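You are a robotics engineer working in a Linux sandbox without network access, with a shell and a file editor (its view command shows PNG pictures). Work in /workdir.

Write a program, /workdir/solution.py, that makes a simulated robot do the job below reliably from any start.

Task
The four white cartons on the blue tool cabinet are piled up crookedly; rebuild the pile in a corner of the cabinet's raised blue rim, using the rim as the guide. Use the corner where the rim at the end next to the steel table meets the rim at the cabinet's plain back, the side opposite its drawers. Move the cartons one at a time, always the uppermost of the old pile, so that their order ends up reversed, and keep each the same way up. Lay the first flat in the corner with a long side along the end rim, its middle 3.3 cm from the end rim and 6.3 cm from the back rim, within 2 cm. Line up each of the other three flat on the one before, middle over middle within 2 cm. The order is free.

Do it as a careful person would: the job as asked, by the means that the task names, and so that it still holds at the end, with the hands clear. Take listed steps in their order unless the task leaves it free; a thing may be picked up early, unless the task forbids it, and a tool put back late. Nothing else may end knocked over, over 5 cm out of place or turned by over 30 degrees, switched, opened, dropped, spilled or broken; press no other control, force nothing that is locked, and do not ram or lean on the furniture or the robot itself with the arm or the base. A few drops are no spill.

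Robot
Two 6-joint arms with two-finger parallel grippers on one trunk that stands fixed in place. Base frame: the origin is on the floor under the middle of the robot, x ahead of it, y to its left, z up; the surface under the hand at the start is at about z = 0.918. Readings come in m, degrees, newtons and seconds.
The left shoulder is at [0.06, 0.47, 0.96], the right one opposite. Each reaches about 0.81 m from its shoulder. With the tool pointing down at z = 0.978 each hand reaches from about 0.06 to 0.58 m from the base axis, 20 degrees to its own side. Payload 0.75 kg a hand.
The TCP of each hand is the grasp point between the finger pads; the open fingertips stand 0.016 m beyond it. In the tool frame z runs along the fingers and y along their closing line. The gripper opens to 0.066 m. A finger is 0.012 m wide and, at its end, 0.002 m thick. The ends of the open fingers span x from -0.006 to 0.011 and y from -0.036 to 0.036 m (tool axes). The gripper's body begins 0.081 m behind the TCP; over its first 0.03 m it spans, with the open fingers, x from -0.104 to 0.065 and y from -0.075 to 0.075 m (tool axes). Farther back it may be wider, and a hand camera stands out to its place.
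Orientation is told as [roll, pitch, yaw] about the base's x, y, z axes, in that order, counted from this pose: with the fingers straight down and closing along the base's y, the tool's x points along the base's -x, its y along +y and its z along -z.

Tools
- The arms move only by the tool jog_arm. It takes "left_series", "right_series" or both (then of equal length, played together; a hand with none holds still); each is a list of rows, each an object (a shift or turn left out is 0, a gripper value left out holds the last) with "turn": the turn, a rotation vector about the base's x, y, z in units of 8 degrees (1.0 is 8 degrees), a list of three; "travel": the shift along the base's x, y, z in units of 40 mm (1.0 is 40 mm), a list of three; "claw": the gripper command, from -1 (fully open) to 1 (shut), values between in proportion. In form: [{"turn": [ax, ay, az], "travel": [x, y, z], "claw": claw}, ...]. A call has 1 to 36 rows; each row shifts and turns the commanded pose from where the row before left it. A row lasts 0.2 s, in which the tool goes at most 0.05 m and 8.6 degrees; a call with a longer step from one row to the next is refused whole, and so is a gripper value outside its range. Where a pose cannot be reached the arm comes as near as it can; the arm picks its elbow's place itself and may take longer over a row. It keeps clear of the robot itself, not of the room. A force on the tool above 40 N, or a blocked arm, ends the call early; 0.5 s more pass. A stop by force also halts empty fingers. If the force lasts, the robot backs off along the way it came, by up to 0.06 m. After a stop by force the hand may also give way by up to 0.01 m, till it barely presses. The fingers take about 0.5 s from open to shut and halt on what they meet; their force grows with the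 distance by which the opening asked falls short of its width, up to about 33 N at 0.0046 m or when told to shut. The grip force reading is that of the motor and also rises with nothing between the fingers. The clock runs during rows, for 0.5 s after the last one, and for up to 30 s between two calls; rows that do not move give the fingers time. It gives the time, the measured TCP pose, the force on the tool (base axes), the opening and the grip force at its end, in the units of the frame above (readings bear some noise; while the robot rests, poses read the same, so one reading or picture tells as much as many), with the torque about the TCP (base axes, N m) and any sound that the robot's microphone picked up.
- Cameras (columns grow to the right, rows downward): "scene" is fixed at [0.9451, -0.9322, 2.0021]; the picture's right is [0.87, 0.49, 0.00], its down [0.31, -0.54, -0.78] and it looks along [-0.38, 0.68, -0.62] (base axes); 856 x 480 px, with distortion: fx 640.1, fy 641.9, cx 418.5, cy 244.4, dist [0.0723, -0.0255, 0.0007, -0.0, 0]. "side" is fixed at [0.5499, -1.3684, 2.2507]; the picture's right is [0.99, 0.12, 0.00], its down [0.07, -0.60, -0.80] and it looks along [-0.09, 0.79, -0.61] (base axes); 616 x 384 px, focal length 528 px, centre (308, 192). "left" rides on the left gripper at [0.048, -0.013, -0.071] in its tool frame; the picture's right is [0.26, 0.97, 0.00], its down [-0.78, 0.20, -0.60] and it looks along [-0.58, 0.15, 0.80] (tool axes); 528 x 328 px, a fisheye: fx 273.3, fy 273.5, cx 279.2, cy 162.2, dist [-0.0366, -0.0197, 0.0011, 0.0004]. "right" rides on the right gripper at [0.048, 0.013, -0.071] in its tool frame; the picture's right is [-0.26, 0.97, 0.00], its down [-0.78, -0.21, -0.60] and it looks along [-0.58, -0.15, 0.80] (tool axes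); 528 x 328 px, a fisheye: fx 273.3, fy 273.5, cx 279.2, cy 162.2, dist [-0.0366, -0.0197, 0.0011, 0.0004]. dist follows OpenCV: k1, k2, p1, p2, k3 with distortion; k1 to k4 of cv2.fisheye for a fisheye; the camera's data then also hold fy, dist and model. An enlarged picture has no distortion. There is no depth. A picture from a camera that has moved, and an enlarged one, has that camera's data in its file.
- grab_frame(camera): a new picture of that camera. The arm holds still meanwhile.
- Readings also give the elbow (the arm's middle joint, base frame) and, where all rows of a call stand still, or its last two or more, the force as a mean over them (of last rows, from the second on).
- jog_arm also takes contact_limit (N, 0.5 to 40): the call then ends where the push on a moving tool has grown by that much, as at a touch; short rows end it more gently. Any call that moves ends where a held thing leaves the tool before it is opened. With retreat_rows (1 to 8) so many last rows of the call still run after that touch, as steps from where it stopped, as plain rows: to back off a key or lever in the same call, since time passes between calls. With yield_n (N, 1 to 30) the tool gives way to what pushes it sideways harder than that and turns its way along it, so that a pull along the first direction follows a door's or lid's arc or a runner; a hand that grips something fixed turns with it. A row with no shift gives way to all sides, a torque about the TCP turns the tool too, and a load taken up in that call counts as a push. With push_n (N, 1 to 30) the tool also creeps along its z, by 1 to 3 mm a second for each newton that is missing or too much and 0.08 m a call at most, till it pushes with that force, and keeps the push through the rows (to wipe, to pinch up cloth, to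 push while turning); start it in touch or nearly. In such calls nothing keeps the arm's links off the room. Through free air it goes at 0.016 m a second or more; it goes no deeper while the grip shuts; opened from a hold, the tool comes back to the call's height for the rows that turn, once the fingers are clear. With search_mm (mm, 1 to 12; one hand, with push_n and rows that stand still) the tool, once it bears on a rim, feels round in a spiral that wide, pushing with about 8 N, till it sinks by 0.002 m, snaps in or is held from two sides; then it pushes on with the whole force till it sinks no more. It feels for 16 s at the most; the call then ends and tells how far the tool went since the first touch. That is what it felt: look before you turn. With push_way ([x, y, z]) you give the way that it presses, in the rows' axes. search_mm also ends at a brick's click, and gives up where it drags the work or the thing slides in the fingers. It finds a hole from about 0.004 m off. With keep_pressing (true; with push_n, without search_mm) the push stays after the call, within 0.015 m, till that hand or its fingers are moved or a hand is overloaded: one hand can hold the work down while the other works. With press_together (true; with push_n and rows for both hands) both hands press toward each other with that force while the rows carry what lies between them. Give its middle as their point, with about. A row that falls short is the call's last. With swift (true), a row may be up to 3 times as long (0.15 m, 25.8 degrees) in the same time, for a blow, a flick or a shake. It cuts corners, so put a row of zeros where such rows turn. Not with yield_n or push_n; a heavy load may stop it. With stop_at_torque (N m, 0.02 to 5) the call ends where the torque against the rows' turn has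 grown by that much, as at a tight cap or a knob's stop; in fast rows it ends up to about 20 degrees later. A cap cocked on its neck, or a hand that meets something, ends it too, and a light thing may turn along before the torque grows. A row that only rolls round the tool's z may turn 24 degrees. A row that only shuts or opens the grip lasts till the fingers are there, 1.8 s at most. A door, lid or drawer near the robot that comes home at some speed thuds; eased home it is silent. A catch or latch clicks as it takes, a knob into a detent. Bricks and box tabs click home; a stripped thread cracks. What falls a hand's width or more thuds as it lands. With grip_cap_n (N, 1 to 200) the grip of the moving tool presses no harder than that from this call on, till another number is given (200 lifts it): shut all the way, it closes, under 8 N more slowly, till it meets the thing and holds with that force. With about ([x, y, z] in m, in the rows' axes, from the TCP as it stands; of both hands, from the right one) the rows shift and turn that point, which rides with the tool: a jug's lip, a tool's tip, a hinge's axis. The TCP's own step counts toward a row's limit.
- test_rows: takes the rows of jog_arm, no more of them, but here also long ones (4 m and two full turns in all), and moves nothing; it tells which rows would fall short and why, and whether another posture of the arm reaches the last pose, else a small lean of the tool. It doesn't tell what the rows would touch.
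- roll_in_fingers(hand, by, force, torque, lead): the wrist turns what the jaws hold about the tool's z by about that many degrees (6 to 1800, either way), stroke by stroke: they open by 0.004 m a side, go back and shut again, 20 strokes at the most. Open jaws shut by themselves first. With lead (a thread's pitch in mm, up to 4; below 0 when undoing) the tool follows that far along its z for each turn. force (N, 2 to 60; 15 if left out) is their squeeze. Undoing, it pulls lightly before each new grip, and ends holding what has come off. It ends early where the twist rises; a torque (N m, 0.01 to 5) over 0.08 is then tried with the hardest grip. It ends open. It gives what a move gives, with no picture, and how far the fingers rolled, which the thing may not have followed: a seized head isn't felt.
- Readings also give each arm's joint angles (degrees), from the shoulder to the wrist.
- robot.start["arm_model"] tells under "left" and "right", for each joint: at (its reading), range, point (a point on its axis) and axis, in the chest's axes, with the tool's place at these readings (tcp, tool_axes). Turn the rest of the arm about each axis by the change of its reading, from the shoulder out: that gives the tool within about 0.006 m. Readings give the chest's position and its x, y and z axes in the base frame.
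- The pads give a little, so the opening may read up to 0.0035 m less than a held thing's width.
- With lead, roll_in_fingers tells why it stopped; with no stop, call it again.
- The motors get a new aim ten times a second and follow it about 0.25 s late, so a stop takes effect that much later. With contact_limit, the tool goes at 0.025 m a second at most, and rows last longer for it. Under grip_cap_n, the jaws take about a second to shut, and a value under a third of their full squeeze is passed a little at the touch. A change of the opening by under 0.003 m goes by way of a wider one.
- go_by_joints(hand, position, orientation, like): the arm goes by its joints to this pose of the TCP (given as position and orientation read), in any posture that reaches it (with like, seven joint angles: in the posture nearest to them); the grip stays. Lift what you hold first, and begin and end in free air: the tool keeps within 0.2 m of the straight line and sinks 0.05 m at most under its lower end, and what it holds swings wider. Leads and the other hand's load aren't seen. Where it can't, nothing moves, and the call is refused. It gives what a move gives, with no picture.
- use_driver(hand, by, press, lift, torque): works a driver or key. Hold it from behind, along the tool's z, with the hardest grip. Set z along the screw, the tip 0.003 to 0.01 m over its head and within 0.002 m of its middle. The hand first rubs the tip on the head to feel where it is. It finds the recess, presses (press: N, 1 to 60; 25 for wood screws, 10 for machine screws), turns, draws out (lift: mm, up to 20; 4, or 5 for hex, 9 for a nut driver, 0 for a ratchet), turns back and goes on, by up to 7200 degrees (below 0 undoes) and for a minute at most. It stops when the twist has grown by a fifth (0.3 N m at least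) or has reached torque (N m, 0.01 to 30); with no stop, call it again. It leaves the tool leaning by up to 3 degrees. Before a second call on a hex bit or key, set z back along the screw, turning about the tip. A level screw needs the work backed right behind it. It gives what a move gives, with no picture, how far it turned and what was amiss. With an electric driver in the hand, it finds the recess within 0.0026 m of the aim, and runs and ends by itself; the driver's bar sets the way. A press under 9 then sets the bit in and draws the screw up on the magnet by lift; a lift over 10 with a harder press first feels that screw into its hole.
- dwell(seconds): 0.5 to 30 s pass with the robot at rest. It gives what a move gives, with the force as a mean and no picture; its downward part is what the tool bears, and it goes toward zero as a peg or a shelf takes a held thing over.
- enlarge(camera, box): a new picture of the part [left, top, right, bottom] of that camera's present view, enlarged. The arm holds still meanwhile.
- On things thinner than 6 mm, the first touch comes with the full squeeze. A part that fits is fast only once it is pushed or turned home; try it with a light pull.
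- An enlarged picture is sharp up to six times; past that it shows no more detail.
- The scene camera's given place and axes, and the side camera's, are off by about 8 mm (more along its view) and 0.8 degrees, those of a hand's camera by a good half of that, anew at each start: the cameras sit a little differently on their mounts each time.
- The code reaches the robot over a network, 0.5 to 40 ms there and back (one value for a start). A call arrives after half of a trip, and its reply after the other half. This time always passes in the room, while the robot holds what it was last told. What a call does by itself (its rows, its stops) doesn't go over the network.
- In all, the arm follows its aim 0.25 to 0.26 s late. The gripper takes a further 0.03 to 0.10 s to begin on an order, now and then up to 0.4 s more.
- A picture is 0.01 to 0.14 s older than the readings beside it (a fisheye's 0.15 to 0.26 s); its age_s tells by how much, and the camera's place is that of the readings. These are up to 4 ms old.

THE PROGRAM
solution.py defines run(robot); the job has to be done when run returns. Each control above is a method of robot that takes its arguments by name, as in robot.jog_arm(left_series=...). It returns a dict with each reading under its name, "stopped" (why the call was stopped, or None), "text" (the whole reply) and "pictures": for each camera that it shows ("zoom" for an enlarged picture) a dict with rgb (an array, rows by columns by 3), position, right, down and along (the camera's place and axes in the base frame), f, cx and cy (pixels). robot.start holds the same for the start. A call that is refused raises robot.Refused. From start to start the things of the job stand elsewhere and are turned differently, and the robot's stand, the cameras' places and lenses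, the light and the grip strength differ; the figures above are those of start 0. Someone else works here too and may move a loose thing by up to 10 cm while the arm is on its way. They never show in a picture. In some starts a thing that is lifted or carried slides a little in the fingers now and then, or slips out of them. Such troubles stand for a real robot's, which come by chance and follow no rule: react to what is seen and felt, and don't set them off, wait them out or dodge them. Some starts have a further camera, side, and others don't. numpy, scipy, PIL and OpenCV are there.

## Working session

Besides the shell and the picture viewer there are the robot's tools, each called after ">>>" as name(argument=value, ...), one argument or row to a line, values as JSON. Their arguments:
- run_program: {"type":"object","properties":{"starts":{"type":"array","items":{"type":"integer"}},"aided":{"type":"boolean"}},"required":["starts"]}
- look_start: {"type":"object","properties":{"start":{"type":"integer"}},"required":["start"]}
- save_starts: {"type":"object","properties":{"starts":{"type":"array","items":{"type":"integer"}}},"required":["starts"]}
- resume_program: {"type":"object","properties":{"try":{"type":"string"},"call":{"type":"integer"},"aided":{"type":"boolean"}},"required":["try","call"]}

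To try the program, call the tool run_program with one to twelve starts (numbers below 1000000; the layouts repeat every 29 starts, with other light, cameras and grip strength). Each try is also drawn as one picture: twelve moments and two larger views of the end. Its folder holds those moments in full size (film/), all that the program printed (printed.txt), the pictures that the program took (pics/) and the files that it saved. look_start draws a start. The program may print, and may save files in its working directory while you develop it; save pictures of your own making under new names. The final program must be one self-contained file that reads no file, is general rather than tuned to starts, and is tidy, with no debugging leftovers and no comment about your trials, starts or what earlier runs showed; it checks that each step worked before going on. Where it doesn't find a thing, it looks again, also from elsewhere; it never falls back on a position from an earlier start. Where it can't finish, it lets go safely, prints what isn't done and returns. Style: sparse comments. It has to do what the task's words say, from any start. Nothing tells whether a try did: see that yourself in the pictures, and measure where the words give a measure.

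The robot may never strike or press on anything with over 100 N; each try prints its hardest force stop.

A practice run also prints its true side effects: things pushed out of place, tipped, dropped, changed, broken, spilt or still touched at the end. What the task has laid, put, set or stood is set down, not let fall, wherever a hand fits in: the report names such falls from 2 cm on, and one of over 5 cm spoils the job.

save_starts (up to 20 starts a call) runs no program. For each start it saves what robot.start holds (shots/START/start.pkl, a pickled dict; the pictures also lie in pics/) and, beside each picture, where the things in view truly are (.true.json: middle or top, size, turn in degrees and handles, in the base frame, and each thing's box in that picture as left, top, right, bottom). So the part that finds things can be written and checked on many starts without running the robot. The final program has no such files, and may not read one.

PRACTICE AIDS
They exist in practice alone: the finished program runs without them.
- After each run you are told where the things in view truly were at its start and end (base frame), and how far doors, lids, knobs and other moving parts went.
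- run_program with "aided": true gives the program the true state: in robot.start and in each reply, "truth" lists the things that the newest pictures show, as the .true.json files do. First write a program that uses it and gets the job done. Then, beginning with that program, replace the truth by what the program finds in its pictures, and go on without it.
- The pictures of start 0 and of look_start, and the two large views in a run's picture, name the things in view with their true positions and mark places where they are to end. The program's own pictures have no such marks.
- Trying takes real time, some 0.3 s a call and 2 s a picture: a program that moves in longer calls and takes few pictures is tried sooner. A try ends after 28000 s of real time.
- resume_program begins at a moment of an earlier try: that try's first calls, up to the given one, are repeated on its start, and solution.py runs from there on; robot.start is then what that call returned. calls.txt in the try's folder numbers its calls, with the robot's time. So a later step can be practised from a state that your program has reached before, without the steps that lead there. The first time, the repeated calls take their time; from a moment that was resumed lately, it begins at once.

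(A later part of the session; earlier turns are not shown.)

```bash
cd /workdir; cat src/p3_scene.py
```

```text
def rests_on(upper, lower):
    return upper.t[2] > lower.t[2] + 0.015 and lower.distance(np.r_[upper.t[:2], lower.t[2]]) < 0.01


class Scene:
    """Where the cabinet and the cartons are, kept up from the pictures."""

    def __init__(self, robot, arms):
        self.robot, self.arms = robot, arms
        self.names = [name for name in ("scene", "side") if name in robot.start["pictures"]]
        self.wide = {}
        self.cabinet = None
        self.order = []
        self.lost = []
        self.label = None

    @property
    def cartons(self):
        return [carton for carton in self.order if carton not in self.lost]

    def others(self, carton):
        return [other for other in self.cartons if other is not carton]

    def cover(self, carton):
        return [other for other in self.others(carton) if other.parent is None and rests_on(other, carton)]

    def floor_under(self, carton):
        t = carton.pose()[1]
        return max([MAT_Z] + [other.t[2] + half_height(other.R) for other in self.others(carton)
                              if other.t[2] < t[2] and other.distance(np.r_[t[:2], other.t[2]]) < 0.01])

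    def corner(self, level=0):
        place = (FROM_BACK_RIM - MAT[0] / 2, FROM_END_RIM - MAT[1] / 2, (level + 0.5) * CARTON[2])
        return Box(CARTON, self.cabinet.R, self.cabinet.to_room(place))

    def obstacles(self, but=None):
        """What the hands have to keep clear of; the space over the steel table counts as taken."""
        if not self.order:
            return [Box((1.0, 3.0, 2.14), t=(0.77, 0, 0))]
        body = Box((*(MAT + 2 * RIM_WIDTH), 1.0), t=(0, 0, -0.5), parent=self.cabinet)
        table = [Box((1.0, 1.0, 1.0), t=(0.5 - MAT[0] / 2, -0.5 - beyond - MAT[1] / 2, height - 0.5), parent=self.cabinet)
                 for beyond, height in ((0.08, 0.06), (0.22, 0.32))]
        return [body, *table, *self.cabinet.rims, *self.others(but)]

    def fixed_view(self, picture, camera):
        view = View(picture, camera)
        view.screens = [box for arm in self.arms for box in arm.boxes()]
        return view

    def close_ups(self, centre, radius=0.13):
        views = []
        for name, wide in self.wide.items():
            uv, valid = wide.project(centre)
            if valid and wide.in_picture(uv):
                zoom = np.clip(wide.size[1] / 2 * norm(centre - wide.camera.t) / (radius * wide.focal[1]), 1, 6)
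                size = np.ceil(wide.size / zoom)
                corner = np.clip(np.rint(uv - size / 2), 0, wide.size - size)
                box = [int(v) for v in (*corner, *(corner + size))]
                picture = self.robot.enlarge(camera=name, box=box)["pictures"]["zoom"]
                views.append(self.fixed_view(picture, Frame(parent=wide.camera)))
        return views

    def fit(self, views, spreads, more=()):
        shaky = {view.camera: spread(0.0015, 0.05) for view in views
                 if any(view.camera.parent is wide.camera for wide in self.wide.values())}
        return Fit(lambda: scene_samples(views, self.cabinet, [*self.cartons, *more]), {**shaky, **spreads})

    def survey(self, extra):
        """Finds the cabinet and the old pile, and ties the cameras to them."""
        self.order = []
        for name in self.names:
            picture = self.robot.grab_frame(camera=name)["pictures"][name]
            self.wide[name] = self.fixed_view(picture, camera_frame(picture))
        wide = list(self.wide.values())
        self.cabinet = guess_cabinet(wide + extra)
        cameras = {**{view.camera: spread(0.008, 0.6) for view in wide}, **{view.camera: spread(0.01, 3.5) for view in extra}}
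        fit = self.fit(wide + extra, {self.cabinet: spread((0.02, 0.02, 0), (0, 0, 2)), **cameras}).solve()
        if fit.support(self.cabinet)[0] < 0.5:
            return False
        place = (UPRIGHT, MAT_Z + 3 * CARTON[2], around(self.cabinet.t, 0.4, 0.01))
        pile, close = self.find_more(wide + extra, extra, [place], 4, {camera: spread(0.004, 0.3) for camera in cameras})
        self.order = pile if len(pile) == 4 else []
        prints = [label for carton in self.order for label in labels(close, carton, self.others(carton))]
        if prints:
            self.label = unit(sum(prints) - sum(prints)[::-1])
        return bool(self.order)

    def find_more(self, views, extra, places, most, cameras):
        """The unknown carton that shows best at these places (lie, floor, spots), those under it, and close views."""
        known = self.cartons
        found = sorted((outcome for place in places for outcome in find_cartons(views, self.cabinet, known, *place, 0.01, 3)),
                       key=lambda outcome: -outcome[0])
        for _ in range(2):
            if not found or found[0][1] < 0.3:
                break
            centre = found[0][2].t
            guesses = [carton for _, _, carton in found if norm(carton.t - centre) < 0.07][:8]
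            found = [outcome for outcome in found if norm(outcome[2].t - centre) >= 0.07]
            close = self.close_ups(centre - EZ * (centre[2] - self.floor_under(guesses[0])) / 2) + extra
            fits = fit_carton(close, self.cabinet, known, [guess for guess in guesses if tilt_of(guess.R) < DEG])
            if known:
                fits += [(merit - 2 - 0.1 * abs(merit), share, carton)
                         for merit, share, carton in fit_carton(close, self.cabinet, known, guesses, free=True)]
            top = max(fits, key=lambda outcome: outcome[0])[2]
            self.fit(views + close, {top: freedom(top, 0.004, 3), **cameras}, [top]).solve(12, 2, 12.0)
            count = 1 + round((top.t[2] - half_height(top.R) - self.floor_under(top)) / CARTON[2])
            pile = find_under(close, self.cabinet, known, top, min(count, most) if tilt_of(top.R) < DEG else 1)
            final = self.fit(views + close, {**{carton: freedom(carton, 0.003, 2) for carton in pile}, **cameras}, pile).refine()
            if final.shows(top, close, 20, 0) > 0.65 and np.mean([final.support(carton)[0] for carton in pile]) > 0.5:
                return pile, close
        return [], []

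    def likely_places(self):
        """Where lost cartons may lie: any way on the mat, flat on another, or piled on each other."""
        floors = [(MAT_Z, around(self.cabinet.t, 0.4, 0.01))]
        leaning = [(lie, *floors[0]) for lie in LEANING_LIES]
        floors += [(top.t[2] + half_height(top.R), around(top.t, 0.06, 0.01)) for top in self.cartons if not self.cover(top)]
        return (leaning + [(lie, *floor) for floor in floors for lie in FLAT_LIES]
                + [(UPRIGHT, z + i * CARTON[2], spots) for z, spots in floors for i in range(1, len(self.lost))])

    def read_label(self, carton, views):
        """Turns the carton's frame over if its print shows that it lies the other way up; tells whether it did."""
        scores = [] if self.label is None else [label @ self.label for label in labels(views, carton, self.others(carton))]
        other_way = max(scores, key=abs, default=0) < -0.25
        if other_way:
            carton.R = carton.R @ turn(EX * np.pi)
        return other_way

    def confirm(self, carton, views):
        """Whether a carton at rest shows at or near its place, as far as it is in sight; brings the place up to date."""
        before = Frame(carton.R, carton.t)
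        if tilt_of(carton.R) < DEG and not self.cover(carton):
            others = self.others(carton)
            guesses = guess_carton(views, self.cabinet, others, carton.R, carton.t[2] - half_height(carton.R),
                                   around(carton.t, 0.035, 0.005), 0.005, 3)
            fits = fit_carton(views, self.cabinet, others, [carton, *guesses])
            take_pose(carton, max(fits, key=lambda f: f[0] - norm(f[2].t - before.t) / 0.005)[2])
        fit = self.fit(views, {carton: freedom(carton, 0.004, 3)}).solve(12, 2, 12.0)
        if fit.shows(carton, views, 15, 0) < 0.65:
            carton.R, carton.t = before.R, before.t
        return fit.shows(carton, views, 15, 1) >= 0.65

    def search(self, extra):
        """Finds the lost cartons and checks the others from the top down; those that have gone are lost in turn."""
        views = self.close_ups(self.cabinet.t, 0.3) + extra
        last, close = {}, []
        for checking in (True, False):
            while self.lost:
                found, near = self.find_more(views, extra, self.likely_places(), len(self.lost), {})
                if not found:
                    break
                close += near
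                for seen in found:
                    carton = self.lost.pop()
                    last.setdefault(carton, Frame(carton.R, carton.t))
                    carton.R, carton.t = seen.R, seen.t
            known = sorted(self.cartons, key=lambda c: -c.t[2]) if checking else []
            for carton in known:
                if not self.confirm(carton, views + close) and not self.cover(carton):
                    self.lost.append(carton)
        found = [Frame(carton.R, carton.t) for carton in last if carton not in self.lost]
        last.update({carton: Frame(carton.R, carton.t) for carton in self.lost if carton not in last})
        owners = min(itertools.permutations(last, len(found)),
                     key=lambda owners: sum(norm(last[a].t - b.t) ** 2 for a, b in zip(owners, found)))
        self.lost = [carton for carton in last if carton not in owners]
        for carton, pose in last.items():
            carton.R, carton.t = pose.R, pose.t
        for carton, seen in zip(owners, found):
            take_pose(carton, seen)
        for carton in owners:
            self.read_label(carton, close)
        return not self.lost

    def place_tool(self, arm, view):
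        """Fixes a tool from afar, by the rim."""
        fit = self.fit([view], {arm.tool: spread((0.018, 0.018, 0.008), 3.5)}).solve(120, 4, 40.0)
        share, count = fit.support(self.cabinet)
        if share < 0.5 or count < 20:
            fit.apply(0 * fit.x)
            return False
        arm.accept_tool()
        return True

    def watch(self, arm, carton, rough=True, close_ups=False):
        """Fixes the tool and a carton at rest against each other with the hand camera."""
        views = [arm.look()] + (self.close_ups(carton.t) if close_ups else [])
        beside = {other: freedom(other, 0.001, 0.7) for other in self.others(carton) if close_ups}
        fits = ((self.fit(views, {arm.tool: spread(*tool), carton: freedom(carton, *own), **beside}), tries, width)
                for tool, own, tries, width in (((0.003, 1), (0.0015, 1), 12, 12.0), ((0.006, 2), (0.003, 2), 40, 24.0),
                                                ((0.009, 3), (0.012, 8), 100, 36.0))[rough:])
        if not widening(fits, lambda fit: min(fit.shows(carton, views[:1], 12, 0), 0.1 + fit.shows(carton, views[1:], 25, 1),
                                              0.15 + fit.shows(self.cabinet, views[:1], 25, 1))):
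            raise Trouble("a carton is not where it was")
        if close_ups:
            tilting = self.fit(views, {arm.tool: spread(0.005, 1.5), carton: spread(0.005, 8)}).solve(30, 3, 20.0)
            if tilt_of(carton.R) < 3 * DEG:
                tilting.apply(0 * tilting.x)
            self.read_label(carton, views)
        arm.accept_tool()

    def watch_load(self, arm, close_ups=False, bases=(), floor=None):
        """Fixes the held carton in the tool, however it has slid, and the tool in the room.

        The bases must still show where they were. If the carton rests on a floor, that gives its height.
        """
        carton = arm.load
        views = [arm.look()] + (self.close_ups(carton.pose()[1] - EZ * 0.03) if close_ups else [])
        fits = ((Fit(lambda: [carton_samples(views[0], carton, self.cabinet, self.others(carton))],
                     {carton: spread((metres, 0.001, metres), (2, degrees, 2))}), tries, 24.0)
                for metres, degrees, tries in ((0.005, 5, 40), (0.012, 15, 120)))
        if not widening(fits, lambda fit: fit.shows(carton, views[:1], 10, 0)):
            raise Trouble("the carton is not seen between the fingers")
        free = np.ones(3)
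        if floor is not None:
            R, t = carton.pose()
            arm.tool.t, free = arm.tool.t + EZ * (floor + half_height(R) - t[2]), np.array([1.5, 1.5, 0.2])
        fits = ((self.fit(views, {arm.tool: spread(metres * free, degrees), carton: spread(0.001, 0.5)}), tries, width)
                for metres, degrees, tries, width in ((0.0035, 1.5, 20, 20.0), (0.009, 3, 80, 36.0)))
        if widening(fits, lambda fit: 0.1 + min(fit.shows(carton, views[1:], 25, 1), fit.shows(self.cabinet, views[:1], 25, 1))):
            arm.accept_tool()
        if close_ups and self.read_label(carton, views):
            raise Trouble("the carton is the other way up")
        if bases:
            fit = self.fit(views, {arm.tool: spread(0, 0)}).refine((3, 2.5))
            if min(fit.shows(base, views, 30, 1) for base in bases) < 0.4:
                raise Trouble("the new pile is not where it was")
```

```bash
cd /workdir; cat src/p5_job.py
```

```text
CLEAR_OF_RIM = np.array([0.007, 0.014, 0.0])
AGAINST_RIM = np.array([-0.003, -0.0025, 0.0])
MOST_MOVES = 10
MOST_TROUBLES = 14


def matches(carton, goal, metres, degrees):
    skew = np.arcsin(min(1.0, abs(carton.R[:, 0] @ goal.R[:, 1])))
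    return carton.R[2, 2] > np.cos(3 * DEG) and norm(carton.t - goal.t) < metres and skew < degrees * DEG


class Job:
    def __init__(self, robot):
        self.arms = [Arm(robot, hand) for hand in HANDS]
        self.scene = Scene(robot, self.arms)
        self.active = None
        self.laid = set()
        self.moves = Counter()
        self.to_clear = []

    def goal(self, level):
        """Where this carton belongs: on the one before, and of such places the nearest to the corner's."""
        goal = self.scene.corner(level)
        if level:
            over = self.scene.order[level - 1].t + EZ * CARTON[2]
            goal.t = over + limited((goal.t - over) * [1, 1, 0], 0.003)
        return goal

    def landing(self, level):
        """The first carton comes down beside its place, clear of the rim, and is then slid against it."""
        return self.scene.cabinet.R @ CLEAR_OF_RIM * (level == 0)

    def finished(self):
        """How many cartons, from the lowest up, are where they belong."""
        done = (carton in self.laid and carton not in self.scene.lost and matches(carton, self.goal(level), 0.014, 8)
                for level, carton in enumerate(self.scene.order))
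        return sum(itertools.takewhile(bool, done))

    def travel(self, arm, pose):
        obstacles = self.scene.obstacles(arm.load) + [box for other in self.arms if other is not arm for box in other.boxes()]
        arm.follow(route(arm, pose, obstacles), 0.04 if arm.load is None else 0.025)

    def use(self, arm):
        """One arm at a time is over the cabinet; the other waits near its shoulder."""
        if self.active not in (None, arm):
            self.travel(self.active, parking(self.active))
        self.active = arm

    def hand_view(self, arm, pose):
        """A view from this pose with camera and tool fixed by the pictures, if that works out."""
        self.use(arm)
        self.travel(arm, pose)
        view = arm.calibrate() if arm.mount is None else arm.look()
        if view is None or (self.scene.order and not self.scene.place_tool(arm, view)):
            return []
        view.camera.attach(None)
        return [view]

    def prepare(self, arm, target):
        """Finds how the hand camera and the tool truly sit."""
        poses = [pose for pitch in (45, 60) for pose in lookouts(arm, target, self.scene.obstacles(), pitch * DEG)[:2]]
        if not any(self.hand_view(arm, pose) for pose in poses):
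            raise Trouble(f"the {arm.hand} hand's camera could not be lined up")

    def look_around(self, find, what):
        """Tries to find things with the fixed cameras, then also with a hand's camera from one place after another."""
        if find([]):
            return
        for choice, arm in itertools.product((0, 2, 5), self.arms):
            target = np.array([0.5, 0.15, MAT_Z])
            if self.scene.order:
                target = self.scene.cabinet.t + [0, 0.5, 0] * (self.scene.lost[0].t - self.scene.cabinet.t)
            for pose in lookouts(arm, target, self.scene.obstacles(), None if arm.mount else 45 * DEG)[choice:choice + 1]:
                if find(self.hand_view(arm, pose)):
                    return
        raise Halt(f"{what} could not be found")

    def line_up(self, arm, grip, carton):
        """Brings the open fingers just over the carton, which has to be where the plan took it to be."""
        planned = Frame(carton.R, carton.t)
        self.travel(arm, raised(arm, grip.on(carton, HOVER), 0))
        for looks in range(4):
            if looks:
                arm.settle(grip.on(carton, ENTRY), 0.005)
            self.scene.watch(arm, carton, rough=not looks, close_ups=not looks)
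            if not carton.is_at(planned, 0.012, 10):
                raise Trouble("a carton has moved")
            if looks and arm.tool.is_at(grip.on(carton, ENTRY), 0.007, 2.5):
                return
        raise Trouble("the fingers do not line up with the carton")

    def pick(self, arm, grip, carton):
        scene = self.scene
        self.line_up(arm, grip, carton)
        (depth,), (away,) = grip.approach(carton.R)
        away, up = carton.R @ away, carton.R @ up_axis(carton.R)
        for above in (0.006, -0.006, *np.arange(-0.022, 0.006 - depth, -0.016), None, None):
            if (arm.tool.t - grip.on(carton, above).t) @ up > 0.003:
                arm.centre_on(carton, grip.across[0], 0.001 if above and above > -0.01 else 0.002)
                arm.shift(away * ((grip.on(carton, above).t - arm.tool.t) @ up), 0.006)
        scene.watch(arm, carton, rough=False)
        if (arm.tool.t - grip.on(carton).t) @ up > 0.007:
            raise Trouble("the fingers did not get round the carton")
        arm.centre_on(carton, grip.across[0], 0.002)
        self.laid.discard(carton)
        arm.set_claw(1.0)
        if not -0.008 < arm.gap - CARTON @ np.abs(grip.across[0]) < 0.003:
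            raise Trouble("the fingers missed the carton")
        across = carton.R @ grip.across[0]
        carton.t = carton.t + across * ((arm.tool.to_room(PAD) - carton.t) @ across)
        carton.attach(arm.tool)
        arm.load = carton
        arm.follow([raised(arm, arm.tool, LIFT)], 0.012)
        scene.watch_load(arm)

    def holding(self, arm, target, shift):
        """The tool pose that puts the held carton at the target's pose, shifted."""
        pose = Grips.present(arm).on(target)
        if (joint_room(arm.joints_for(pose.R, pose.t)) < -5 * DEG
                or not Grips.present(arm).fit(arm, target, self.scene.obstacles(arm.load), -0.003)[0]):
            raise Trouble("the carton has slid too far in the fingers")
        return Frame(pose.R, pose.t + shift)

    def lower(self, arm, target, aside):
        """Lines the held carton up just over the target, shifted aside, and lowers it till it rests."""
        for _ in range(3):
            arm.settle(self.holding(arm, target, aside + EZ * 0.014), 0.004)
            self.scene.watch_load(arm)
            R, t = arm.load.pose()
            if norm((target.t + aside - t)[:2]) < 0.004 and norm(rotvec(target.R @ R.T)) < 2.5 * DEG:
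                break
        return self.touch_down(arm, target.t[2])

    def touch_down(self, arm, height):
        """Lowers the held carton to this height and on till the arm stops following; tells how far the aim went beyond."""
        sag = arm.aim.t[2] - arm.reading.t[2]
        try:
            arm.shift(-EZ * (max(arm.load.pose()[1][2] - height, 0) + 0.002), 0.005)
            for _ in range(6):
                before = arm.tool.t[2]
                arm.shift(-EZ * 0.004, 0.005)
                if before - arm.tool.t[2] < 0.002:
                    break
        except Trouble:
            if not arm.holds() or arm.load.pose()[1][2] > height + 0.006:
                raise
            return 0.0
        return max(sag - arm.aim.t[2] + arm.reading.t[2], 0.0)

    def place(self, arm, target, level=None):
        """Sets the held carton down at the target. One for the new pile is checked as it rests, and set right."""
        scene, carton, aside = self.scene, arm.load, self.landing(level)
        self.travel(arm, raised(arm, self.holding(arm, target, aside), LIFT))
        scene.watch_load(arm, close_ups=True, bases=[other for other in scene.others(carton) if rests_on(target, other)])
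        pressed = self.lower(arm, target, aside)
        if level is not None:
            scene.watch_load(arm, close_ups=True, floor=target.t[2] - CARTON[2] / 2)
            if level == 0:
                arm.follow([self.holding(arm, target, scene.cabinet.R @ AGAINST_RIM + EZ * 0.7 * pressed)], 0.004)
                self.touch_down(arm, target.t[2])
            elif not Frame(*carton.pose()).is_at(target, 0.005, 4):
                arm.shift(EZ * (pressed + 0.012), 0.006)
                self.lower(arm, target, aside)
        grip = Grips.present(arm)
        arm.let_go()
        arm.set_claw(-1.0)
        carton.R, carton.t[2] = levelled(carton.R), target.t[2]
        (depth,), (away,) = grip.approach(carton.R)
        out = [Frame(arm.tool.R, arm.tool.t + carton.R @ away * (depth + above)) for above in (-0.005, ENTRY, HOVER)]
        arm.follow([*out[:2], raised(arm, out[2], 0)], 0.012)
        scene.watch(arm, carton, close_ups=True)

    def push(self, arm, carton, poses, way):
        self.travel(arm, poses[0])
        before = carton.t.copy()
        with contextlib.suppress(Trouble):
            self.scene.watch(arm, carton)
        poses = [Frame(pose.R, pose.t + carton.t - before) for pose in poses]
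        arm.set_claw(1 - 2 * PUSH_GAP / OPEN_GAP)
        arm.settle(poses[0], 0.004)
        arm.follow(poses[1:2], 0.012)
        arm.settle(poses[1], 0.004)
        arm.follow(poses[2:4], 0.008)
        carton.t = carton.t + way
        self.scene.lost.append(carton)
        arm.follow(poses[4:], 0.015)

    def put_aside(self, arm):
        """Sets the held carton on a free spot of the mat, lying as it does now."""
        scene, grip = self.scene, Grips.present(arm)
        spots = free_spots(scene, arm.load, levelled(arm.load.pose()[0]))
        move = best_spot(spots, [(arm, grip, grip.strain(arm, *spots[:2]))], scene.obstacles(arm.load))
        if move is None:
            raise Halt("there is no room to set a carton down")
        self.place(arm, move[-1])

    def withdraw(self):
        """Empties the working hand and takes it out of the way."""
        arm = self.active
        if arm is None:
            return
        if arm.load is not None and arm.holds():
            self.put_aside(arm)
        elif arm.load is not None:
            self.scene.lost.append(arm.let_go())
        if arm.holds() and arm.gap < OPEN_GAP - 0.002:
            arm.set_claw(-1.0)
        if arm.tool.t[2] < MAT_Z + 0.25:
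            arm.follow([raised(arm, arm.tool, 0.05)], 0.015)
        if arm.gap < OPEN_GAP - 0.002:
            arm.set_claw(-1.0)
        self.use(None)

    def next_move(self):
        """The carton to move next and its goal; one that is only in the way has none."""
        scene, level = self.scene, self.finished()
        carton, goal = scene.order[level], self.goal(level)
        needed = np.concatenate([goal.to_room(CARTON_POINTS) + shift for shift in (0, self.landing(level))])
        in_way = (self.to_clear or scene.cover(carton)
                  or [other for other in scene.order[level + 1:] if other.distance(needed).min() < 0.008])
        while in_way:
            carton, goal = in_way[0], None
            in_way = scene.cover(carton)
        return carton, goal

    def make_room(self, carton):
        """Has the nearest neighbour of a carton that no hand can get at set aside, and then that carton."""
        gaps = {other: other.distance(carton.to_room(CARTON_POINTS)).min() for other in self.scene.others(carton)
                if other not in self.to_clear and not self.scene.cover(other)}
        if min(gaps.values(), default=np.inf) > 0.15:
            raise Halt("a carton is out of reach")
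        self.to_clear = [min(gaps, key=gaps.get)] + (self.to_clear or [carton])

    def step(self):
        """Takes the next carton a step on; tells whether the one to move after that shows where it should."""
        scene = self.scene
        carton, goal = self.next_move()
        if self.moves[carton] == MOST_MOVES:
            raise Halt("a carton will not stay where it is put")
        move = plan_move(scene, carton, goal, 4.0 * 3 ** self.moves[carton])
        arm, *plan = move or plan_push(scene, carton) or [None]
        if arm is None:
            self.make_room(carton)
            return True
        if not arm.sightings:
            self.prepare(arm, carton.t)
            return True
        self.use(arm)
        if move is None:
            self.moves[carton] += 1
            self.push(arm, carton, *plan)
            return False
        grip, target = plan
        self.pick(arm, grip, carton)
        self.moves[carton] += 1
        final = goal is not None and norm(target.t - goal.t) < 1e-6
        self.place(arm, target, scene.order.index(carton) if final else None)
        self.to_clear = [other for other in self.to_clear if other is not carton]
        if final and (matches(carton, goal, 0.009, 5) or self.moves[carton] > 4):
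            self.laid.add(carton)
        if self.finished() == 4:
            return False
        following = self.next_move()[0]
        return following is carton or scene.confirm(following, scene.close_ups(following.t))

    def work(self):
        for arm in self.arms:
            arm.follow([parking(arm)])
        self.look_around(self.scene.survey, "the pile")
        sure = True
        for _ in range(MOST_TROUBLES):
            try:
                while not sure or self.finished() < 4:
                    if sure:
                        sure = self.step()
                    else:
                        self.withdraw()
                        self.look_around(self.scene.search, "a carton")
                        sure = True
                self.use(None)
                return
            except Trouble as trouble:
                print(f"Looking again, since {trouble}.")
                sure = False
        raise Halt("too much went wrong")

    def give_up(self):
        """Sets down what is held and draws the hand back, as far as that can be done."""
        arm = self.active
        for _ in range(3):
            try:
                return self.withdraw()
            except (Trouble, Halt):
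                if arm.load is not None and arm.holds():
                    with contextlib.suppress(Trouble):
                        self.touch_down(arm, self.scene.floor_under(arm.load) + half_height(arm.load.pose()[0]))
                        arm.let_go()
                        arm.set_claw(-1.0)


def run(robot):
    job = Job(robot)
    try:
        job.work()
        print("Done: the four cartons are piled in the corner.")
    except (Trouble, Halt, robot.Refused) as reason:
        print(f"Not done: {reason}. Only {job.finished()} of the four cartons are piled in the corner.")
        with contextlib.suppress(robot.Refused):
            job.give_up()
```

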